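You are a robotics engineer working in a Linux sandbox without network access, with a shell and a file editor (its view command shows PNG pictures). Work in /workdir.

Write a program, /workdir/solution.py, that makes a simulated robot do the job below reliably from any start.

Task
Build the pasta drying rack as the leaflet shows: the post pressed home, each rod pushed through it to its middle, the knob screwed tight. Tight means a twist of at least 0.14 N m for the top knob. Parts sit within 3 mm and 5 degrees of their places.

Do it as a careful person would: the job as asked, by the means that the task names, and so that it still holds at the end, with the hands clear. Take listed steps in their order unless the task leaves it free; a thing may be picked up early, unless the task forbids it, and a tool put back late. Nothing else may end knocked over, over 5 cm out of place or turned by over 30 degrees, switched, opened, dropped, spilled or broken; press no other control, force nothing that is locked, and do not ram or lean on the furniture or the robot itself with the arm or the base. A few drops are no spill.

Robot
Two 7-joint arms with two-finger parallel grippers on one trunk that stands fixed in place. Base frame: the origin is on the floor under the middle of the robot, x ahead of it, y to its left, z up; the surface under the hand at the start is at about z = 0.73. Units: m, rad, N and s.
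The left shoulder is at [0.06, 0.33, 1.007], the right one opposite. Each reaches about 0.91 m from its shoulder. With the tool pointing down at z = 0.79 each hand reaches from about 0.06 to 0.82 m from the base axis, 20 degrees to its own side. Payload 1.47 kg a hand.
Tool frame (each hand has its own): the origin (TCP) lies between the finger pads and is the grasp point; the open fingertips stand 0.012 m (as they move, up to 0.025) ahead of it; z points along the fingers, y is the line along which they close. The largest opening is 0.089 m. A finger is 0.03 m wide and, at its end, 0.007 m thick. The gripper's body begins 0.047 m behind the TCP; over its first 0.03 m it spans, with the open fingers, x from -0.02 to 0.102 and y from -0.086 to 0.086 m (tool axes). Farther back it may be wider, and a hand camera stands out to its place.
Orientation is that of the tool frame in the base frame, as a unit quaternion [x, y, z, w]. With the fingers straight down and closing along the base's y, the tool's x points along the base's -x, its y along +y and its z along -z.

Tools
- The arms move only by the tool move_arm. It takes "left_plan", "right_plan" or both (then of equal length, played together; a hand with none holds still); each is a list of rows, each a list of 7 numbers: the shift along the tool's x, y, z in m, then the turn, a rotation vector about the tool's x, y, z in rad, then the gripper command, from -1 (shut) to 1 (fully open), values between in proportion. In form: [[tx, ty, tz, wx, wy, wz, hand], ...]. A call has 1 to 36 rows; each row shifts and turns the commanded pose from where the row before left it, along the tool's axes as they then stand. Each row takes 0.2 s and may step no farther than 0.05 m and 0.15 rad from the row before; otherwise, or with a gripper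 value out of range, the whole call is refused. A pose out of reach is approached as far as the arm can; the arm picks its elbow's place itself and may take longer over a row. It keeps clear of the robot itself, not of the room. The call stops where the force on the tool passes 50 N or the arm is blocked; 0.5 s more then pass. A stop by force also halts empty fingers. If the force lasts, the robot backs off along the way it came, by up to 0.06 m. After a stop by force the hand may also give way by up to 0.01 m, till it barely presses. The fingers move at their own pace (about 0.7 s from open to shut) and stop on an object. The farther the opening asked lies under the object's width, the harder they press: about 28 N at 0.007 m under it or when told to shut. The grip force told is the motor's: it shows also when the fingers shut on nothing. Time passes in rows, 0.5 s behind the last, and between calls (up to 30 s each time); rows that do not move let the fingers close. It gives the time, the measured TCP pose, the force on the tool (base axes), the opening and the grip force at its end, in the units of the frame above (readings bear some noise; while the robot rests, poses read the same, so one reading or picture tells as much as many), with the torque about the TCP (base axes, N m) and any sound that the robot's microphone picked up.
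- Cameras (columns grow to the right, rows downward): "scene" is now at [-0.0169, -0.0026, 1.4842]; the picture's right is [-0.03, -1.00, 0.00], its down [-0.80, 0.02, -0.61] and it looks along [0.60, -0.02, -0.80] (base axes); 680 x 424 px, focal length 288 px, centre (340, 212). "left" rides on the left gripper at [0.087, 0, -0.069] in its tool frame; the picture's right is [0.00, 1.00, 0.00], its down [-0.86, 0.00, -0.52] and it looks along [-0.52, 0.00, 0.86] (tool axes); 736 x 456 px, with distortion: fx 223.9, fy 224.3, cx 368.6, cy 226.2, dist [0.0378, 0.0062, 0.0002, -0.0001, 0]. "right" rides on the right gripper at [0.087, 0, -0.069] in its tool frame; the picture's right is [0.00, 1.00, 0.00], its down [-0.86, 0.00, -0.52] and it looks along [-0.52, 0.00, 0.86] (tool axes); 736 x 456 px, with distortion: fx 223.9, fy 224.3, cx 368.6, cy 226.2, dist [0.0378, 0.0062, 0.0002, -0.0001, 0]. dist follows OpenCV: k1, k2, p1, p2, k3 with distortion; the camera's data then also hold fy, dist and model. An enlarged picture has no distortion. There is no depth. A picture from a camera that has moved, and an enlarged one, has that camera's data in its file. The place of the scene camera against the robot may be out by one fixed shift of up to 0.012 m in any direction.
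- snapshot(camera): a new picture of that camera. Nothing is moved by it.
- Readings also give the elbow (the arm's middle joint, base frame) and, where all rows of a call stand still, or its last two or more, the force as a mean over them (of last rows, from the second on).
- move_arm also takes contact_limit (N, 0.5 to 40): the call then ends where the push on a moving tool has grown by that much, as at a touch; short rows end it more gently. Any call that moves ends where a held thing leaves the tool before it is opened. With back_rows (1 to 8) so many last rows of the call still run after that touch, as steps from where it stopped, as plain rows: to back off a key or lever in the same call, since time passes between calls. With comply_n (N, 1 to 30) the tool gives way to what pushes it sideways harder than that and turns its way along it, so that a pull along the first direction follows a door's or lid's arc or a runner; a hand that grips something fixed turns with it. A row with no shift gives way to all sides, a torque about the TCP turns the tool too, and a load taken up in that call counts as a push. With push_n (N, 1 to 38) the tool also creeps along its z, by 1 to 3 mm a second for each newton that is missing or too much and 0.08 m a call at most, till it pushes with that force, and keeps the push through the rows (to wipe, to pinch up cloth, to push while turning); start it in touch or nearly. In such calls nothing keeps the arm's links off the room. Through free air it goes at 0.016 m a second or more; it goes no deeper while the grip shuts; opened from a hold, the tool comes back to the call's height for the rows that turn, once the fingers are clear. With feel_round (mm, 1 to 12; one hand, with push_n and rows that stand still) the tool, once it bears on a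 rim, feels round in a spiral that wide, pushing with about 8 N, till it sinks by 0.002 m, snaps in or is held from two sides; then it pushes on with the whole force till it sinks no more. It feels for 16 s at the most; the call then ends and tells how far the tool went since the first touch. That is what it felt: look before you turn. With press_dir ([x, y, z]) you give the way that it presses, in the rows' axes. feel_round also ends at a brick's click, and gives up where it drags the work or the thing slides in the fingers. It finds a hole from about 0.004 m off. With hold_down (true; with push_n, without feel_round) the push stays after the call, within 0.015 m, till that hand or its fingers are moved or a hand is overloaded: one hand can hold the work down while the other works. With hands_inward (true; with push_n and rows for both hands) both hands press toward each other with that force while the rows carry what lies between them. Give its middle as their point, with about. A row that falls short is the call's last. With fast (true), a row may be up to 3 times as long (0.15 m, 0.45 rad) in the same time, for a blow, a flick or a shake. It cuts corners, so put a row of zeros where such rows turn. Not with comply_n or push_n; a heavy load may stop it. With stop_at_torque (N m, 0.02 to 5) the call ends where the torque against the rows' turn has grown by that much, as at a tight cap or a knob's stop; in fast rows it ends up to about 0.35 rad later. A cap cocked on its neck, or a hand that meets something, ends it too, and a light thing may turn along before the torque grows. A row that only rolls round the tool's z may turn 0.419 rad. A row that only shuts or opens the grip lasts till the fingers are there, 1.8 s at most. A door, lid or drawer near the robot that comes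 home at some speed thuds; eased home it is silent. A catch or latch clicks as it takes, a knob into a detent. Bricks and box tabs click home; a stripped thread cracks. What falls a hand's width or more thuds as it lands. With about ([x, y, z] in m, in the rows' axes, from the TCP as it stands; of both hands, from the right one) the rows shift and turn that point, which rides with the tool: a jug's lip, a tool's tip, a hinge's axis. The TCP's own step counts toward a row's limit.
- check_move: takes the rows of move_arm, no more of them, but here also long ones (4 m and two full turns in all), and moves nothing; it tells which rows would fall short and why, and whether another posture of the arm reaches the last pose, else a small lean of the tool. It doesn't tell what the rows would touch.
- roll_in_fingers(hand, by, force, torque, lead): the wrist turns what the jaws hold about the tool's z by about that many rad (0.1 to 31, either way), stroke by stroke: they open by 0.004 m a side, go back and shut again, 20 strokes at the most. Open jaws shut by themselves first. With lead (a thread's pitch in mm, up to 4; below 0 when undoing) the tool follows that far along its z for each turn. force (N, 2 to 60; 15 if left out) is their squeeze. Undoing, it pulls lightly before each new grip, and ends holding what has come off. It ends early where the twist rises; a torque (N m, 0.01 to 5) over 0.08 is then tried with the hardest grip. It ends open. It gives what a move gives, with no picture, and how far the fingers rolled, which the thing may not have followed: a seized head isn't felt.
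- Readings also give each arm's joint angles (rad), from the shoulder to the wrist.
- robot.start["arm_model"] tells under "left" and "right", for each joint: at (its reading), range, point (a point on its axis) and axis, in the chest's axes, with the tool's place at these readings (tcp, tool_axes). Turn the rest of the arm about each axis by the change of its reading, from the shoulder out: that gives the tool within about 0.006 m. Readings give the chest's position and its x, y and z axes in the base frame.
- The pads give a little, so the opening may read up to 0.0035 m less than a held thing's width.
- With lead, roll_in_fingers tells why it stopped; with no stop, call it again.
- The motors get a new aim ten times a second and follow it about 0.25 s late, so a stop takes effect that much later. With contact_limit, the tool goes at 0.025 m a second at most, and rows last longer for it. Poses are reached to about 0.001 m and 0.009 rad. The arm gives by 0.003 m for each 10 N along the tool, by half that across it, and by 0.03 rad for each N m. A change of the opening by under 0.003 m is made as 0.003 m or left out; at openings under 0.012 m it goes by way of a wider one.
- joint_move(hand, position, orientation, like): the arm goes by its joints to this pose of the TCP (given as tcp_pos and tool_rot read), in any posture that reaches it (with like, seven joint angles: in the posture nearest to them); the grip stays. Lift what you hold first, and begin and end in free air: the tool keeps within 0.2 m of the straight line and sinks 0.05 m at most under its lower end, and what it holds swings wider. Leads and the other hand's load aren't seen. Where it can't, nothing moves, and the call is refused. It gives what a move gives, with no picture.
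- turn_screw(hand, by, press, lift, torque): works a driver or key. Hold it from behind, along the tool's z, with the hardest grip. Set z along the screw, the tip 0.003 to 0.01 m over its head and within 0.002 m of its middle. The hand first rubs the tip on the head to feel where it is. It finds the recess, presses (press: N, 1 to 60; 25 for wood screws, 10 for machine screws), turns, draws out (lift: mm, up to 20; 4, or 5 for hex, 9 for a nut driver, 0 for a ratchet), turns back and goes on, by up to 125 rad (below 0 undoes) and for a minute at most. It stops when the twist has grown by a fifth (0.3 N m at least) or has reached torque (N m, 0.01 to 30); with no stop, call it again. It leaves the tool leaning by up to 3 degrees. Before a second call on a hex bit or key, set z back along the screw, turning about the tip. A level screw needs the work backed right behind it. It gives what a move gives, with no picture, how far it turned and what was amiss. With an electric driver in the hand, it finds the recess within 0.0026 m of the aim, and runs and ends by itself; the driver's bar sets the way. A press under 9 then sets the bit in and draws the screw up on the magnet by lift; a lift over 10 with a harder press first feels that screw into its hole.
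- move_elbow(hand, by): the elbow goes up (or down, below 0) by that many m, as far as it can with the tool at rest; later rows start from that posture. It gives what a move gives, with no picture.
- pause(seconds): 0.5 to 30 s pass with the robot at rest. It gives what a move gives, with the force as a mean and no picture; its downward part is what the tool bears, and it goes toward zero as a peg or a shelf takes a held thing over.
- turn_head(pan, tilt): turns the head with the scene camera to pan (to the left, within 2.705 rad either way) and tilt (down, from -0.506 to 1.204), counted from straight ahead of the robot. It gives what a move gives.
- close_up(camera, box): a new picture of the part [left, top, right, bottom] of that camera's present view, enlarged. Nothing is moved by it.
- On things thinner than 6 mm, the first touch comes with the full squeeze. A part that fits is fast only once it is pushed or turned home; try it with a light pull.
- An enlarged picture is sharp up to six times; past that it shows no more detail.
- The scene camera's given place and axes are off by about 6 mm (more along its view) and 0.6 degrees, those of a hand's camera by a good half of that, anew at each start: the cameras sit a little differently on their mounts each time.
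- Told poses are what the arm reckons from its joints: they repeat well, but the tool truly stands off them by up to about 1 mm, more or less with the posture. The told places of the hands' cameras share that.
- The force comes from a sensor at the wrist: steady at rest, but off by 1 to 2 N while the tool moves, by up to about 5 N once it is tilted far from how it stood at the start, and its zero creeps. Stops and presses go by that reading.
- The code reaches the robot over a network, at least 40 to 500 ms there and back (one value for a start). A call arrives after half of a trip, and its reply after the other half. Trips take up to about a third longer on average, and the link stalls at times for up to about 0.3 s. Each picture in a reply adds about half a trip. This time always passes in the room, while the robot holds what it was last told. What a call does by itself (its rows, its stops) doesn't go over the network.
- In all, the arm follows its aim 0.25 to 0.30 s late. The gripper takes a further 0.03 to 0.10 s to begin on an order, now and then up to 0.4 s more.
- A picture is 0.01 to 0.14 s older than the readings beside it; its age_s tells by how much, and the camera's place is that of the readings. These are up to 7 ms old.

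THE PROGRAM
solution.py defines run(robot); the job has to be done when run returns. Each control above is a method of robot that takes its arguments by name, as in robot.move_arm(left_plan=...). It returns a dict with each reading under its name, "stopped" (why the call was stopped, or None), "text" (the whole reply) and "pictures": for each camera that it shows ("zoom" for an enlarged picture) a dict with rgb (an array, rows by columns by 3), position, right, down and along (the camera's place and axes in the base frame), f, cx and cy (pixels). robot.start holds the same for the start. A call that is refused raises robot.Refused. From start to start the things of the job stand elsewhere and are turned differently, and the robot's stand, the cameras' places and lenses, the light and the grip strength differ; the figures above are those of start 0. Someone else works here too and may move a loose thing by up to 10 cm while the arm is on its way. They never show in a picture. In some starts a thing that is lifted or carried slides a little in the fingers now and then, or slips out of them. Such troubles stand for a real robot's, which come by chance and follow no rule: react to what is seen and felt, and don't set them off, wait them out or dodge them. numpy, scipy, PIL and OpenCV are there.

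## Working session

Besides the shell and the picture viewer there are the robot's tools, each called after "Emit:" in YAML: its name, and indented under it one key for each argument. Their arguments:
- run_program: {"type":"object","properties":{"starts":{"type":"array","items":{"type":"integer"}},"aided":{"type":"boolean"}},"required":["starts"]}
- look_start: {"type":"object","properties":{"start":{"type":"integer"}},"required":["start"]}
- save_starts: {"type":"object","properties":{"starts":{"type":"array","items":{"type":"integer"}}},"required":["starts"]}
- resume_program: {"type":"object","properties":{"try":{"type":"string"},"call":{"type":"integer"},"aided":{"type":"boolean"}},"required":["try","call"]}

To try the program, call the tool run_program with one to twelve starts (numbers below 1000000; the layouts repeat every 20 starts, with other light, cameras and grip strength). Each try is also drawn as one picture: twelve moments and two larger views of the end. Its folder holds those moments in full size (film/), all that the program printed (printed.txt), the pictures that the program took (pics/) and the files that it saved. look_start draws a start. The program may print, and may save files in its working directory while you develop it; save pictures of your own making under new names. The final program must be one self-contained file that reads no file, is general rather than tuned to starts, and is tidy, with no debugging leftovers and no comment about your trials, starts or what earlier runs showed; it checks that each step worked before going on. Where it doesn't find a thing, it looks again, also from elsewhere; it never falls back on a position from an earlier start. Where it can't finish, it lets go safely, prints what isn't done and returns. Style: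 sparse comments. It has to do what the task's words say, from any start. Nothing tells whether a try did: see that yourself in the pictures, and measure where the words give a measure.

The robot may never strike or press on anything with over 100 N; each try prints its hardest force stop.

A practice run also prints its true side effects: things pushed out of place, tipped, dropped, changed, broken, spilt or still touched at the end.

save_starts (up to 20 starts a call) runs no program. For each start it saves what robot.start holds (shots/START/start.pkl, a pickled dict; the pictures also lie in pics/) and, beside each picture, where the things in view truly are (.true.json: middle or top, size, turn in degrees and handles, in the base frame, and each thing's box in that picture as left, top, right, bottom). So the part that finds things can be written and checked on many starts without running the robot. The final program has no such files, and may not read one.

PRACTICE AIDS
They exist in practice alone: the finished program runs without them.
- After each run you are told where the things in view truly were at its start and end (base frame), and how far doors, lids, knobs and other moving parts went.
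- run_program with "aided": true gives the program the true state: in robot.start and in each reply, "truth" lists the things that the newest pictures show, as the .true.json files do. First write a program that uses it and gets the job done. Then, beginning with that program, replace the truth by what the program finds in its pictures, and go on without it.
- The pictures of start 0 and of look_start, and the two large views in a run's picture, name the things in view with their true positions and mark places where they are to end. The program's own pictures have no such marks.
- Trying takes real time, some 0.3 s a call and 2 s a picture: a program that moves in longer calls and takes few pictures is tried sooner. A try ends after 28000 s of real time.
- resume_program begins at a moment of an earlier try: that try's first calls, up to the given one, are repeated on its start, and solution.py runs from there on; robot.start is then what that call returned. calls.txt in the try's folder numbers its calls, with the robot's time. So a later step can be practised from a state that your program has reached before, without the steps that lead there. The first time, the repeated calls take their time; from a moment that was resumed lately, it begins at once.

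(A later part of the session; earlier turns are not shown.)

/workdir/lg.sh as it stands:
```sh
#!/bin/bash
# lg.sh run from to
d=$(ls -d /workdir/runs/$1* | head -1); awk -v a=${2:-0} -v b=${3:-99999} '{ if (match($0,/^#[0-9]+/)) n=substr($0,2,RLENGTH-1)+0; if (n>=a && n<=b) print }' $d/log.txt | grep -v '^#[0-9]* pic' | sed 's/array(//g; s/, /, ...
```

```bash
cd /workdir && n=$(grep -n "== step 3" runs/029_start77/log.txt | cut -d: -f1); sed -n "$((n-4)),$((n+26))p" runs/029_start77/log.txt | grep -v '^#[0-9]* pic' | sed 's/array(//g; s/, /,/g; s/  */ /g' | cut -c1-330; echo ......; n=$(grep -n "left the tool" runs/029_start77/log.txt | tail -1 | cut -d: -f1);  sed -n "$((n-8)),$((n+36))p" runs/029_start77/log.txt | grep -v '^#[0-9]* pic' | sed 's/array(//g; s/, /,/g; s/  */ /g' | cut -c1-330
```

```text
 mate end [ 1.23 -0.68 2.47 0.1 1.4 -0.13]
#201 t=313.0 R n=1 p=[0.5015,-0.044,0.9099] F=[-0.02,-0.25,0.2] T=[0.09,0.04,0.03] op=0.0888/0.1 q=[2.7,-0.7,-2.0,2.7,-2.9,1.6,2.5] ey=-0.38 
#202 t=314.2 R n=2 p=[0.4409,-0.0591,0.897] F=[0.2,-0.2,0.0] T=[0.09,0.05,0.03] op=0.0888/0.1 q=[2.6,-0.7,-1.9,2.8,-2.8,1.8,2.5] ey=-0.38 
#203 t=315.8 R n=4 p=[0.3045,-0.0919,0.8945] F=[-0.3,0.0,0.0] T=[0.1,0.02,0.0] op=0.0888/0.0 q=[2.9,-0.9,-1.8,3.1,-2.5,2.3,2.6] ey=-0.33 
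== step 3 press the post home after call 203 cpu 33 wall 413
 route left len 0.52 top 1.05 room 0.119
 route left len 0.74 top 1.15 room 0.119
#204 check ok 3
#205 t=319.8 L n=15 p=[0.3902,0.4505,1.0496] F=[-0.1,-0.8,0.5] T=[0.12,-0.01,0.0] op=0.0092/0.1 q=[1.0,-0.9,-0.9,2.2,-0.6,1.6,0.3] ey=0.52 
 route right len 0.48 top 1.05 room 0.163
 route right len 0.70 top 1.15 room 0.163
#206 check right hand would fall short: row 1,2,3,4 (row 1: the arm would meet the robot's body; short by 0.06 m and 0.0 rad; another posture of the arm reaches the last pose) 4
#207 check right hand would fall short: row 1 (row 1: the arm would meet the robot's body; short by 0.056 m and 0.0 rad; another posture of the arm reaches the last pose) 6
#208 t=321.8 R n=16 p=[0.3067,-0.0917,0.9623] F=[0.1,-0.3,-0.3] T=[0.12,-0.03,0.05] op=0.0888/0.1 q=[2.4,-0.8,-1.1,3.2,-2.2,2.0,2.4] ey=-0.43 ["right hand out of reach,approached as far as the arm can: row 3 (row 3: the arm would meet the robot's body; short by 0.028 m and 0.0 rad)"]
 TROUBLE in park the right hand could not draw back
#209 t=323.1 pause L n=0 seconds=0.5 p=[0.3902,0.4504,1.0497] F=[0.08,-0.43,0.19] T=[0.05,0.02,0.01] op=0.0092/0.0 q=[1.0,-0.9,-0.9,2.2,-0.6,1.6,0.3] ey=0.52 
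#209 t=323.1 pause R n=0 seconds=0.5 p=[0.3068,-0.0916,0.9623] F=[0.03,-0.13,-0.41] T=[0.12,-0.04,0.0] op=0.0888/0.1 q=[2.4,-0.8,-1.1,3.2,-2.2,2.0,2.4] ey=-0.43 
#210 t=324.3 pause L n=0 seconds=0.5 p=[0.3902,0.4504,1.0497] F=[0.07,-0.43,0.2] T=[0.04,0.01,0.0] op=0.0092/0.1 q=[1.0,-0.9,-0.9,2.2,-0.6,1.6,0.3] ey=0.52 
#210 t=324.3 pause R n=0 seconds=0.5 p=[0.3068,-0.0916,0.9623] F=[0.03,-0.12,-0.42] T=[0.12,-0.04,0.02] op=0.0888/0.0 q=[2.4,-0.8,-1.1,3.2,-2.2,2.0,2.4] ey=-0.43 
#211 t=325.3 R n=1 p=[0.3068,-0.0916,0.9623] F=[0.04,-0.11,-0.44] T=[0.11,-0.02,0.04] op=0.0888/0.0 q=[2.4,-0.8,-1.1,3.2,-2.2,2.0,2.4] ey=-0.43 
#212 t=327.0 R n=2 p=[0.2488,-0.1057,0.9611] F=[0.0,0.0,-0.5] T=[0.13,-0.04,0.0] op=0.0888/0.1 q=[2.3,-0.5,-0.5,3.1,-1.6,1.8,2.7] ey=-0.39 
 route right len 0.43 top 1.05 room 0.214
 route right len 0.65 top 1.15 room 0.228
#213 check right hand would fall short: row 2,3,4 (row 2: joint 4 at its end (1 is at the shoulder); short by 0.123 m and 0.524 rad; another posture of the arm reaches the last pose) 4
#214 check ok 5
#215 t=332.3 R n=20 p=[0.3888,-0.4502,1.0497] F=[0.2,-0.2,0.1] T=[0.02,0.01,0.0] op=0.0888/0.1 q=[2.0,-1.8,-0.5,2.0,-1.2,2.6,1.0] ey=-0.59 
#216 t=334.5 joint_move R n=0 p=[0.39,-0.4502,1.0493] F=[0.2,-0.1,0.0] T=[0.01,0.0,0.0] op=0.0888/0.1 q=[0.8,-0.7,-0.8,2.2,-0.5,1.5,0.2] ey=-0.48 
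 find rack [507.03 -43.88 731.88 -0.09 0.37 -4.72]
 d022 rack [[0.85,0.96,0.93]]
......
#564 t=858.7 R n=4 contact_limit=6 p=[0.4795,-0.5848,0.7605] F=[0.0,-0.1,0.1] T=[0.01,-0.04,0.0] op=0.0488/0.0 q=[1.6,-0.7,-2.1,2.1,-0.9,0.8,0.6] ey=-0.54 
#565 t=860.1 R n=1 p=[0.4792,-0.585,0.7603] F=[0.18,-0.05,0.07] T=[0.01,-0.02,0.0] op=0.0329/27.9 q=[1.6,-0.7,-2.1,2.1,-0.9,0.8,0.6] ey=-0.54 
 take True [ 479.35 -585.49 760.66 173.29 -48.62 0.09]
 d069 take [[0.94],[0.94]]
 held [ 0.63 0.36 29.64 173.33 -48.24 -0.79]
 route right len 0.34 top 0.81 room 0.058
#566 check ok 4
#567 t=864.2 R n=17 p=[0.4981,-0.2936,0.8099] F=[0.1,-0.5,0.0] T=[0.07,-0.02,-0.01] op=0.0/22.5 q=[2.0,-0.5,-1.9,2.3,-0.7,0.8,1.1] ey=-0.45 ['stopped in row 16 (right hand): the held thing left the tool; the commanded pose is now the measured one']
 TROUBLE in travel the right hand fell short by 0.011 m (stopped in row 16 (right hand): the held thing left the tool; the commanded pose is now the measured one)
#568 t=865.4 pause L n=0 seconds=0.5 p=[0.3907,0.4509,1.0495] F=[0.2,0.11,0.31] T=[-0.01,0.04,0.02] op=0.0104/0.2 q=[0.8,-0.7,-0.8,2.2,-0.5,1.5,0.2] ey=0.48 
#568 t=865.4 pause R n=0 seconds=0.5 p=[0.4981,-0.2937,0.8099] F=[0.22,-0.27,0.06] T=[0.03,0.0,-0.01] op=0.0/22.9 q=[2.0,-0.5,-1.9,2.3,-0.7,0.8,1.1] ey=-0.45 
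#569 t=866.6 pause L n=0 seconds=0.5 p=[0.3907,0.4509,1.0495] F=[0.21,0.11,0.32] T=[-0.02,0.07,0.02] op=0.0104/0.0 q=[0.8,-0.7,-0.8,2.2,-0.5,1.5,0.2] ey=0.48 
#569 t=866.6 pause R n=0 seconds=0.5 p=[0.4981,-0.2937,0.8099] F=[0.2,-0.24,0.08] T=[0.0,0.0,-0.01] op=0.0/22.4 q=[2.0,-0.5,-1.9,2.3,-0.7,0.8,1.1] ey=-0.45 
#570 t=868.0 R n=1 p=[0.4981,-0.2937,0.8099] F=[0.16,-0.26,0.08] T=[0.04,0.01,-0.01] op=0.02/0.0 q=[2.0,-0.5,-1.9,2.3,-0.7,0.8,1.1] ey=-0.45 
#571 t=869.2 R n=2 p=[0.4985,-0.2942,0.8694] F=[0.0,-0.3,0.0] T=[0.04,-0.03,0.0] op=0.02/0.1 q=[1.8,-0.4,-1.6,2.3,-0.5,0.9,1.0] ey=-0.44 
 route right len 0.34 top 1.05 room 0.063
 route right len 0.56 top 1.15 room 0.063
#572 check ok 2
#573 t=872.8 R n=9 p=[0.3907,-0.4484,1.0493] F=[0.1,0.0,0.3] T=[0.0,-0.02,-0.01] op=0.02/0.1 q=[1.1,-1.0,-0.9,2.2,-0.7,1.7,0.4] ey=-0.55 
#574 t=874.1 joint_move R n=0 p=[0.3912,-0.4495,1.0498] F=[0.2,-0.1,0.0] T=[0.01,-0.01,-0.01] op=0.02/0.0 q=[0.8,-0.7,-0.8,2.2,-0.5,1.5,0.2] ey=-0.48 
 find rack [ 513.77 -32.57 729.39 -0.03 -0. -154.57]
 d070 rack [[0.92,0.91,0.91]]
 recognise knob far [ 0.4701 -0.3071 0.7545] axis [-0.91 0.29 0.28] share 0.90
 d071
 recognise knob far [ 0.8048 -0.0977 0.7512] axis [ 0.82 0.57 -0. ] share 0.43
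 d072
 recognise knob far [ 0.8081 -0.1373 0.7487] axis [-0.12 -0.99 -0.03] share 0.54
 d073
 route right len 0.22 top 1.04 room 0.106
#581 check ok 2
#582 t=882.7 R n=7 p=[0.4438,-0.2997,0.8769] F=[0.3,0.1,0.3] T=[0.01,0.0,0.01] op=0.0488/0.1 q=[1.2,-0.2,-1.1,2.4,-0.1,0.9,0.5] ey=-0.37 
 recognise knob hand [ 0.4701 -0.3051 0.7574] axis [-0.91 0.29 0.29] share 0.89
 d074
 examine knob ([ 483.77,-309.43, 753.03, -28.39, -67.29, 9.08]),[ 0.4701,-0.3051, 0.7574]))
 route right len 0.07 top 0.87 room 0.111
#585 check ok 3
#586 t=887.3 R n=9 p=[0.4084,-0.2856,0.8115] F=[0.1,-0.2,0.1] T=[0.05,0.01,-0.02] op=0.0488/0.0 q=[0.7,-0.2,-0.4,2.9,-2.2,0.7,2.7] ey=-0.35 
```

```bash
cd /workdir && ./lg.sh 029_start77 585 650 300 | grep -v "pause" | head -75
```

```text
#585 check ok 3
#586 t=887.3 R n=9 p=[0.4084,-0.2856,0.8115] F=[0.1,-0.2,0.1] T=[0.05,0.01,-0.02] op=0.0488/0.0 q=[0.7,-0.2,-0.4,2.9,-2.2,0.7,2.7] ey=-0.35 
#587 t=888.5 R n=2 p=[0.4109,-0.2864,0.8125] F=[-0.1,-0.2,0.0] T=[0.04,-0.02,0.0] op=0.0488/0.0 q=[0.7,-0.2,-0.4,2.9,-2.2,0.7,2.7] ey=-0.35 
#589 t=892.0 R n=4 contact_limit=6 p=[0.4472,-0.2983,0.7824] F=[-1.4,0.0,1.9] T=[-0.01,0.01,-0.04] op=0.0492/0.4 q=[0.7,0.1,-0.4,2.8,-2.4,0.6,2.9] ey=-0.30 ['stopped in row 4 (right hand): touch']
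#590 t=893.2 R n=1 p=[0.4355,-0.2948,0.7907] F=[0.0,-0.2,0.2] T=[0.05,0.0,0.0] op=0.0488/0.0 q=[0.7,-0.0,-0.4,2.8,-2.4,0.6,2.9] ey=-0.32 
#591 t=894.3 R n=1 p=[0.4356,-0.2948,0.7908] F=[0.02,-0.22,0.08] T=[0.03,-0.01,-0.02] op=0.0366/0.1 q=[0.7,-0.0,-0.4,2.8,-2.4,0.6,2.9] ey=-0.32 
#592 t=896.3 R n=12 contact_limit=6 p=[0.4443,-0.2971,0.7849] F=[-0.8,-0.3,2.2] T=[0.08,0.01,0.0] op=0.0366/0.4 q=[0.7,0.0,-0.4,2.8,-2.4,0.6,2.9] ey=-0.31 ['stopped in row 6 (right hand): touch']
#593 t=897.8 R n=4 push_n=8 press_dir=[-0.78 0. 0.62] p=[0.4449,-0.2953,0.7844] F=[-0.21,0.15,7.14] T=[0.27,-0.11,0.06] op=0.0377/1.7 q=[0.7,0.1,-0.4,2.8,-2.4,0.6,2.9] ey=-0.31 
#594 t=898.8 R n=1 p=[0.4433,-0.2964,0.7847] F=[-1.0,0.2,4.9] T=[0.12,-0.02,-0.02] op=0.0374/0.5 q=[0.7,0.0,-0.4,2.8,-2.4,0.6,2.9] ey=-0.31 
#595 t=900.1 R n=1 p=[0.441,-0.2968,0.784] F=[-3.92,1.23,6.86] T=[0.02,-0.03,-0.04] op=0.0/21.5 q=[0.7,0.0,-0.4,2.8,-2.4,0.7,2.9] ey=-0.31 
#596 t=904.7 R n=19 push_n=8 press_dir=[-0.79 0.01 0.62] p=[0.4334,-0.3274,0.7771] F=[-1.5,4.1,4.3] T=[0.1,-0.03,0.05] op=0.0/22.0 q=[0.6,0.0,-0.4,2.8,-2.6,0.7,3.0] ey=-0.32 
#597 t=906.1 R n=1 p=[0.4332,-0.3304,0.7753] F=[-0.83,-0.35,1.03] T=[0.07,0.02,0.02] op=0.0492/0.1 q=[0.6,0.1,-0.5,2.8,-2.6,0.7,3.0] ey=-0.31 
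#598 t=907.3 R n=2 p=[0.3881,-0.3167,0.8126] F=[-0.3,-0.2,-0.2] T=[0.03,-0.04,0.01] op=0.0492/0.0 q=[0.6,-0.3,-0.4,3.0,-2.3,0.6,2.7] ey=-0.37 
 take False [ 462.05 -302.61 768.41 153.72 -23.66 74.46]
 d075 bad_take [[0.89],[0.92]]
 route right len 0.09 top 0.88 room 0.105
#599 check ok 3
#600 t=910.3 R n=10 p=[0.4454,-0.3006,0.879] F=[0.1,-0.1,0.1] T=[0.01,-0.04,-0.01] op=0.0492/0.0 q=[0.9,-0.1,-0.8,2.4,-0.1,0.9,0.4] ey=-0.36 
#601 t=911.6 R n=2 p=[0.4458,-0.2981,0.88] F=[0.4,0.0,-0.1] T=[0.0,0.02,0.0] op=0.0492/0.1 q=[0.9,-0.1,-0.8,2.4,-0.1,0.9,0.4] ey=-0.36 
 recognise knob hand [ 0.4803 -0.2984 0.7536] axis [ 0.97 -0.22 -0.11] share 0.88
 d076
 examine knob ([ 465.81,-295.05, 755.29, 10.36, 95.96, -10.36]),[ 0.4803,-0.2984, 0.7536]))
 route right len 0.07 top 0.87 room 0.048
#604 check ok 2
#605 t=915.4 R n=5 p=[0.5153,-0.2956,0.8298] F=[0.1,-0.1,0.1] T=[-0.01,-0.02,0.01] op=0.0492/0.0 q=[0.7,0.6,-0.7,1.8,0.3,1.4,-0.3] ey=-0.23 
#607 t=919.7 R n=4 contact_limit=6 p=[0.4877,-0.2964,0.7727] F=[0.3,1.9,-0.3] T=[-0.04,0.05,0.01] op=0.0429/0.1 q=[0.7,0.6,-0.7,1.9,0.4,1.2,-0.3] ey=-0.23 ['stopped in row 4 (right hand): touch']
#608 t=920.8 R n=1 p=[0.4938,-0.2975,0.7864] F=[0.2,-0.1,0.2] T=[-0.01,-0.01,0.01] op=0.0492/0.1 q=[0.7,0.6,-0.7,1.9,0.4,1.2,-0.3] ey=-0.23 
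#609 t=922.0 R n=1 p=[0.4938,-0.2975,0.7862] F=[0.23,-0.02,0.22] T=[-0.01,-0.03,0.01] op=0.0374/0.0 q=[0.7,0.6,-0.7,1.9,0.4,1.3,-0.3] ey=-0.23 
#610 t=924.4 R n=7 contact_limit=6 p=[0.4873,-0.2984,0.7732] F=[0.8,1.8,0.7] T=[0.03,-0.01,-0.05] op=0.0377/1.2 q=[0.7,0.6,-0.7,1.9,0.4,1.2,-0.3] ey=-0.23 ['stopped in row 7 (right hand): touch']
#611 t=926.0 R n=4 push_n=8 press_dir=[0.44 0. 0.9 ] p=[0.4874,-0.2997,0.7664] F=[0.28,1.39,2.09] T=[0.01,-0.01,-0.02] op=0.0377/0.6 q=[0.7,0.6,-0.7,1.9,0.4,1.2,-0.3] ey=-0.23 
#612 t=926.9 R n=1 p=[0.4874,-0.2995,0.7672] F=[0.2,0.4,0.1] T=[0.0,-0.06,0.01] op=0.0377/0.3 q=[0.7,0.6,-0.7,1.9,0.4,1.2,-0.3] ey=-0.23 
#613 t=928.1 R n=1 p=[0.4874,-0.299,0.7678] F=[0.21,1.87,0.56] T=[0.02,0.0,-0.05] op=0.0329/28.0 q=[0.7,0.6,-0.7,1.9,0.4,1.2,-0.3] ey=-0.23 
#614 t=932.7 R n=19 push_n=8 press_dir=[0.44 0. 0.9 ] p=[0.4867,-0.2699,0.7673] F=[1.6,-5.4,6.8] T=[0.0,-0.08,0.06] op=0.0329/28.0 q=[0.7,0.6,-0.6,1.9,0.4,1.2,-0.2] ey=-0.22 
#615 t=934.3 R n=1 p=[0.4865,-0.2701,0.7673] F=[0.48,0.01,0.38] T=[-0.04,0.0,0.02] op=0.0485/0.1 q=[0.7,0.6,-0.6,1.9,0.4,1.2,-0.2] ey=-0.22 
#616 t=935.5 R n=2 p=[0.5105,-0.2635,0.818] F=[0.1,-0.1,0.0] T=[-0.02,-0.03,0.01] op=0.0485/0.0 q=[0.7,0.6,-0.7,1.8,0.3,1.4,-0.2] ey=-0.23 
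 take False [ 485.45 -298.47 769.45 174.39 6.62 -40.1 ]
 d077 bad_take [[0.85],[0.65]]
 route right len 0.09 top 0.88 room 0.025
#617 check ok 2
#618 t=937.5 R n=5 p=[0.4529,-0.2964,0.8724] F=[0.4,0.2,0.1] T=[-0.03,0.02,0.01] op=0.0485/0.1 q=[0.9,-0.1,-0.8,2.4,-0.0,0.9,0.0] ey=-0.34 
#619 t=938.7 R n=2 p=[0.4549,-0.301,0.877] F=[0.2,0.0,0.2] T=[-0.01,0.0,0.01] op=0.0485/0.0 q=[0.9,-0.1,-0.8,2.3,-0.1,0.9,0.0] ey=-0.34 
 recognise knob hand [ 0.4814 -0.2691 0.7534] axis [-1. -0.08 0.02] share 0.92
 d078
 examine knob ([ 496.39,-267.94, 753.13, 26.47, -85.68, -19.91]),[ 0.4814,-0.2691, 0.7534]))
 route right len 0.07 top 0.87 room 0.105
#622 check ok 3
#623 t=943.8 R n=9 p=[0.4191,-0.2779,0.8088] F=[0.2,0.1,0.2] T=[0.07,0.02,0.0] op=0.0485/0.1 q=[-0.2,0.5,0.3,3.1,0.1,-1.3,-0.1] ey=-0.35 
#625 t=947.8 R n=4 contact_limit=6 p=[0.4729,-0.2701,0.7646] F=[-1.1,0.2,1.2] T=[0.03,-0.05,-0.05] op=0.0485/0.1 q=[-0.1,0.7,0.3,2.8,0.1,-1.3,-0.2] ey=-0.35 
#626 t=948.9 R n=1 p=[0.4731,-0.2693,0.7656] F=[-0.59,-0.52,2.0] T=[0.06,-0.07,-0.04] op=0.0333/28.0 q=[-0.1,0.7,0.3,2.8,0.1,-1.3,-0.2] ey=-0.35 
 take True [ 473.18 -270.41 764.22 -158.32 -11.16 -77.21]
 d079 take [[0.91],[0.88]]
 held [ 3.96 2.11 25.78 -158.98 -44.28 55.23]
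 route right len 0.38 top 0.84 room 0.116
#627 check ok 7
#628 t=963.4 R n=17 contact_limit=10 p=[0.4846,-0.5273,0.8446] F=[0.3,0.1,-0.2] T=[0.0,-0.01,0.05] op=0.0333/28.3 q=[-0.4,1.1,-0.3,0.8,-2.9,-1.7,3.0] ey=-0.44 ['right hand out of reach,approached as far as the arm can: row 15 (row 15: joint 6 at its end (1 is at the shoulder); short by 0.008 m and 0
#629 t=966.3 R n=2 contact_limit=10 p=[0.4817,-0.5344,0.7967] F=[0.6,0.0,-0.1] T=[0.0,0.03,0.04] op=0.0333/28.4 q=[-0.4,1.3,-0.3,0.7,-2.9,-1.6,3.0] ey=-0.45 
#630 t=967.3 R n=1 contact_limit=10 p=[0.4818,-0.5343,0.7968] F=[0.4,0.1,0.0] T=[-0.02,0.0,0.04] op=0.0333/28.1 q=[-0.4,1.3,-0.3,0.7,-2.9,-1.6,3.0] ey=-0.45 ['right hand out of reach,approached as far as the arm can: row 1 (row 1: joint 6,7 at its end (1 is at the shoulder); short by 0.005 m and 0.0
#631 t=970.4 R n=13 contact_limit=4 p=[0.4818,-0.5337,0.7594] F=[0.4,-0.2,0.5] T=[0.01,0.0,0.04] op=0.0333/27.8 q=[-0.3,1.4,-0.5,0.6,-2.6,-1.6,3.0] ey=-0.45 ['stopped in row 12 (right hand): touch']
#632 t=971.5 R n=1 p=[0.4818,-0.5336,0.7594] F=[0.53,0.05,0.18] T=[-0.01,0.03,0.06] op=0.0407/0.1 q=[-0.3,1.4,-0.5,0.6,-2.6,-1.6,3.0] ey=-0.45 
#633 t=972.6 R n=2 p=[0.4844,-0.5355,0.7683] F=[0.6,-0.1,-0.1] T=[0.02,0.04,0.04] op=0.0407/0.1 q=[-0.4,1.4,-0.3,0.5,-2.9,-1.7,3.1] ey=-0.46 ['right hand out of reach,approached as far as the arm can: row 1 (row 1: joint 6,7 at its end (1 is at the shoulder); short by 0.021 m and 0.0 rad)']
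 route right len 0.35 top 1.05 room 0.263
 route right len 0.57 top 1.15 room 0.263
#634 check right hand would fall short: row 1,2,3 (row 1: joint 6,7 at its end (1 is at the shoulder); short by 0.06 m and 0.0 rad; another posture of the arm reaches the last pose) 3
#635 check right hand would fall short: row 1,2,3 (row 1: joint 6,7 at its end (1 is at the shoulder); short by 0.116 m and 0.0 rad; another posture of the arm reaches the last pose) 4
#636 t=974.3 R n=11 p=[0.4821,-0.5344,0.8161] F=[0.5,-0.1,-0.1] T=[0.04,0.03,0.03] op=0.0407/0.0 q=[-0.4,1.2,-0.3,0.7,-2.9,-1.7,3.0] ey=-0.45 ['right hand out of reach,approached as far as the arm can: row 2 (row 2: joint 6,7 at its end (1 is at the shoulder); short by 0.024 m and 0.0 rad)']
 TROUBLE in park the right hand could not draw back
 TROUBLE in pick the right hand could not draw back
#639 t=978.0 R n=1 p=[0.4816,-0.5345,0.8159] F=[0.61,0.08,-0.06] T=[0.01,0.06,0.04] op=0.0607/0.0 q=[-0.4,1.2,-0.3,0.7,-2.9,-1.7,3.0] ey=-0.45 
#640 t=979.0 R n=2 p=[0.4826,-0.5345,0.8188] F=[0.7,0.1,-0.3] T=[0.01,0.06,0.05] op=0.0607/0.1 q=[-0.4,1.2,-0.3,0.7,-2.9,-1.7,3.0] ey=-0.45 ['right hand out of reach,approached as far as the arm can: row 1 (row 1: joint 6,7 at its end (1 is at the shoulder); short by 0.027 m and 0.0 rad)']
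 route right len 0.30 top 1.05 room 0.255
 route right len 0.51 top 1.15 room 0.255
#641 check right hand would fall short: row 1,2 (row 1: joint 6,7 at its end (1 is at the shoulder); short by 0.14 m and 0.0 rad; another posture of the arm reaches the last pose) 2
#642 check right hand would fall short: row 1,2,3 (row 1: joint 6,7 at its end (1 is at the shoulder); short by 0.117 m and 0.0 rad; another posture of the arm reaches the last pose) 4
#643 t=980.4 R n=9 p=[0.4796,-0.5341,0.8384] F=[0.1,0.8,0.4] T=[-0.09,-0.05,0.06] op=0.0607/0.1 q=[-0.4,1.2,-0.2,0.8,-3.0,-1.6,3.1] ey=-0.45 ['right hand out of reach,approached as far as the arm can: row 1 (row 1: joint 6,7 at its end (1 is at the shoulder); short by 0.021 m and 0.0 rad)']
 TROUBLE in park the right hand could not draw back
```

```bash
cd /workdir && grep -n "== step\|TROUBLE\|TEST DROP\|knob gap\|all rods\|rod offset" runs/029_start72/log.txt | sed 's/array(//g; s/, /,/g; s/  */ /g' | cut -c1-200 | tail -42; echo; grep -n "== step 9" runs/029_start76/log.txt; n=$(grep -n "TEST DROP knob" runs/029_start76/log.txt | cut -d: -f1); sed -n "$((n-3)),$((n+150))p" runs/029_start76/log.txt | grep -v '^#[0-9]* pic\|pause\|route \|check ok\|^  d[0-9]*$' | sed 's/array(//g; s/, /,/g; s/  */ /g; s/T=.*op=/op=/; s/q=.*ey=[-0-9.]*//' | cut -c1-200 | head -90
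```

```text
365: rod offset 0 [ 0.04 -0.05 -0.08 -0.07 -0.05 0. ] at [ 0.5581 -0.0617 0.882 ] rack [557.68 -61.85 729.53 0.25 0.16 174.75] true None
367:== step 5 rod 2 after call 246 cpu 37 wall 521
409: TEST DROP rod 17 [0.5694 0.1609 1.0052]
412: TROUBLE in travel test drop rod row 17 at [0.57 0.16 1.01]
475: TEST DROP rod 22 [0.5407 0.1724 1.0136]
478: TROUBLE in travel test drop rod row 22 at [0.54 0.17 1.01]
571: rod offset 1 [ 0.16 -3.12 123.56 1.61 1.3 0.02] at [0.5474 0.0642 0.9567] rack [562.64 -58.53 729.18 0.04 0.1 97.17] true None
585: rod offset 1 [-0.09 0.03 0.35 0.06 -0.14 -0. ] at [ 0.5632 -0.0582 0.9598] rack [562.56 -58.71 729.14 0.09 0.15 96.8 ] true None
587:== step 6 rod 3 after call 382 cpu 51 wall 871
632: TEST DROP rod 13 [0.5936 0.1866 1.0838]
635: TROUBLE in travel test drop rod row 13 at [0.59 0.19 1.08]
738: rod offset 2 [ -0.14 -2.87 123.74 1.48 -0.16 -0. ] at [0.5522 0.0675 1.0351] rack [566.15 -55.39 729.15 0.02 0.07 16.72] true None
752: rod offset 2 [-0.05 0. 0.11 0.14 -0.31 -0. ] at [ 0.5661 -0.0554 1.038 ] rack [565.92 -55.42 729.14 0.02 0.02 16.66] true None
754:== step 7 check the rods after call 488 cpu 62 wall 1187
780: all rods [-0.6 0.7 0.6] [0.86 0.96 0.88]
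786:== step 8 check the post after call 506 cpu 64 wall 1227
790:== step 9 screw the knob tight after call 507 cpu 64 wall 1228
823: TEST DROP knob 7 [ 0.4987 -0.2955 0.8093]
826: TROUBLE in travel test drop knob row 7 at [ 0.5 -0.3 0.81]
915: TROUBLE in in_hand the knob has slipped
989: TROUBLE in travel the right hand fell short by 0.259 m (stopped in row 11 (right hand): the held thing left the tool; the commanded pose is now the measured one)
1159: TROUBLE in travel the right hand fell short by 0.251 m (stopped in row 13 (right hand): the held thing left the tool; the commanded pose is now the measured one)
1307: knob gap [ 0.11 0.15 7.45 -0.05 0.45 -0. ]
1317: rod offset 2 [-0. -0.02 -7.15 -0.64 0.79 0. ] at [ 0.6313 -0.1463 1.0392] rack [ 629.55 -142.4 730.32 -0.56 0.19 20.68] true None
1327: knob gap [ 0.11 0.15 1.65 0.21 0.32 -0. ]
1330:== step 10 look the rack over after call 821 cpu 104 wall 2148
1358: all rods [-39.2 -2.8 -7.4] [0.85 0.94 0.88]
1385: rod offset 0 [-0.25 -0.54 40.42 1.41 0.8 0.01] at [ 0.6268 -0.1017 0.8832] rack [ 635.77 -142.03 731.48 -0.37 0.2 3.89] true None
1396: rod offset 0 [-0.19 0.16 0.32 -0.29 0.81 -0. ] at [ 0.6369 -0.1413 0.8841] rack [ 636.34 -142.52 731.47 -0.33 0.19 3.67] true None
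1423: TROUBLE in rod_offset the rod is not where it was left
1456: all rods [ -1. -33.4 -8.6] [0.93 0.61 0.92]
1477: TROUBLE in travel the right hand found no way
1498: all rods [-0.7 1.3 -9.5] [0.92 0.77 0.92]
1519: TROUBLE in travel the right hand found no way
1540: all rods [-0.7 1.4 -9.3] [0.93 0.72 0.93]
1561: TROUBLE in travel the right hand found no way
1582: all rods [-0.5 1.4 -8.8] [0.94 0.74 0.92]
1603: TROUBLE in travel the right hand found no way
1624: all rods [-0.4 1.3 -8.8] [0.93 0.73 0.92]
1645: TROUBLE in travel the right hand found no way
1666: all rods [-0.5 1.2 -8.6] [0.94 0.71 0.94]
1687: TROUBLE in travel the right hand found no way

844:== step 9 screw the knob tight after call 549 cpu 77 wall 1256
#565 t=836.0 R n=4 p=[0.4694,-0.3846,0.8104] F=[0.3,0.4,0.9] op=0.0324/27.8  
 TEST DROP knob 4 [ 0.4694 -0.3846 0.8104]
#566 t=837.1 R n=1 p=[0.4691,-0.3849,0.8104] F=[0.3,0.28,1.21] op=0.0444/0.0  ['heard: thud']
#567 t=838.5 R n=1 p=[0.4691,-0.3849,0.8104] F=[0.3,0.29,1.24] op=0.0/21.3  
 TROUBLE in travel test drop knob row 4 at [ 0.47 -0.38 0.81]
#570 t=842.2 R n=1 p=[0.4691,-0.3849,0.8104] F=[0.28,0.33,1.26] op=0.02/0.2  
#571 t=843.5 R n=2 p=[0.4687,-0.3852,0.8704] F=[0.2,0.5,1.2] op=0.02/0.1  
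#573 t=845.8 R n=7 p=[0.3901,-0.4496,1.0496] F=[-0.1,0.1,1.4] op=0.02/0.0  
 find rack [ 597.42 -170.1 729.79 -0.08 0. -156.83]
 d072 rack [[0.93,0.92,0.88]]
 recognise knob far [0.3912 0.1031 0.7475] axis [ 0.96 -0.01 0.27] share 0.65
 recognise knob far [0.3895 0.0694 0.7505] axis [ 0.96 -0.04 0.28] share 0.69
#580 t=853.6 R n=16 p=[0.3693,0.0593,0.8692] F=[0.2,0.1,1.5] op=0.0488/0.1  
#581 t=854.8 R n=2 p=[0.3706,0.0594,0.8737] F=[0.1,0.2,1.2] op=0.0488/0.0  
 examine knob None
#584 t=856.5 R n=2 p=[0.373,0.0924,0.8694] F=[0.4,0.2,1.0] op=0.0488/0.1  
 examine knob None
#587 t=861.3 R n=18 p=[0.3985,-0.3819,1.0693] F=[0.1,0.5,1.4] op=0.0488/0.0  
#588 t=862.5 R n=2 p=[0.4002,-0.38,1.0697] F=[0.0,0.5,1.5] op=0.0488/0.1  
#591 t=865.0 R n=6 p=[0.5198,-0.5,1.0699] F=[0.2,0.4,1.6] op=0.0488/0.1  
#594 t=868.4 R n=11 p=[0.2801,-0.2501,1.0689] F=[0.3,0.4,1.5] op=0.0488/0.0  
 TROUBLE in pick no knob could be picked up
#598 t=872.3 R n=1 p=[0.2804,-0.2501,1.0691] F=[0.21,0.4,1.47] op=0.0688/0.0  
#599 t=873.4 R n=2 p=[0.2538,-0.2496,1.1237] F=[0.1,0.4,1.5] op=0.0688/0.1  
#601 t=876.0 R n=8 p=[0.3904,-0.4503,1.0495] F=[0.2,0.5,1.5] op=0.0688/0.0  
#602 t=877.2 joint_move R n=0 p=[0.3903,-0.4501,1.05] F=[0.0,0.3,1.4] op=0.0688/0.0  
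 find rack [ 597.41 -170.15 729.8 -0.07 0. -156.82]
 d075 rack [[0.93,0.93,0.89]]
 recognise knob far [0.3903 0.0696 0.7494] axis [ 0.96 -0.03 0.28] share 0.68
 recognise knob far [0.3855 0.1022 0.7573] axis [ 0.01 -1. -0.09] share 0.71
#609 t=885.1 R n=16 p=[0.3839,0.0815,0.8771] F=[0.1,0.2,1.2] op=0.0488/0.2  
#610 t=886.2 R n=2 p=[0.3816,0.0812,0.8796] F=[0.0,0.2,1.4] op=0.0488/0.0  
 examine knob None
#613 t=889.3 R n=9 p=[0.3708,0.0597,0.8723] F=[0.1,0.4,1.4] op=0.0488/0.3  
 examine knob None
#616 t=894.2 R n=18 p=[0.3995,-0.3806,1.0703] F=[0.1,0.5,1.6] op=0.0488/0.1  
#619 t=896.6 R n=6 p=[0.5198,-0.5008,1.0705] F=[0.0,0.5,1.3] op=0.0488/0.0  
#622 t=900.1 R n=11 p=[0.2801,-0.2507,1.0699] F=[0.2,0.4,1.5] op=0.0488/0.0  
 TROUBLE in pick no knob could be picked up
#626 t=903.9 R n=1 p=[0.28,-0.2507,1.0699] F=[0.15,0.46,1.47] op=0.0688/0.2  
#627 t=905.1 R n=2 p=[0.2533,-0.2506,1.1241] F=[-0.1,0.3,1.4] op=0.0688/0.0  
#629 t=907.6 R n=8 p=[0.3908,-0.4497,1.0496] F=[0.1,0.8,0.9] op=0.0688/0.0  
#630 t=909.0 joint_move R n=0 p=[0.39,-0.4498,1.05] F=[-0.2,0.0,1.8] op=0.0688/0.0  
 find rack [ 597.49 -170.21 729.83 -0.08 0.01 -156.82]
 d078 rack [[0.93,0.92,0.9]]
 recognise knob far [0.3907 0.0696 0.7488] axis [ 0.96 -0.02 0.28] share 0.68
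 recognise knob far [0.3837 0.1011 0.7609] axis [ 0.01 -1. -0.04] share 0.67
#637 t=917.0 R n=16 p=[0.3722,0.0608,0.8711] F=[0.0,0.0,1.2] op=0.0488/0.1  
 examine knob None
#640 t=920.1 R n=9 p=[0.3815,0.0805,0.8846] F=[0.1,0.2,1.3] op=0.0488/0.1  
 examine knob None
#643 t=925.0 R n=18 p=[0.4005,-0.3804,1.0695] F=[0.0,0.5,1.3] op=0.0488/0.1  
#646 t=927.4 R n=6 p=[0.5201,-0.501,1.0695] F=[0.0,0.8,1.5] op=0.0488/0.1  
#649 t=930.9 R n=11 p=[0.2807,-0.2502,1.0695] F=[0.3,0.3,1.5] op=0.0488/0.1  
 TROUBLE in pick no knob could be picked up
#653 t=934.7 R n=1 p=[0.2809,-0.2502,1.0697] F=[0.02,0.28,1.45] op=0.0688/0.1  
#654 t=935.9 R n=2 p=[0.2538,-0.2497,1.1241] F=[0.0,0.4,1.6] op=0.0688/0.1  
#656 t=938.5 R n=8 p=[0.3893,-0.4507,1.0497] F=[0.1,0.1,1.8] op=0.0688/0.1  
```

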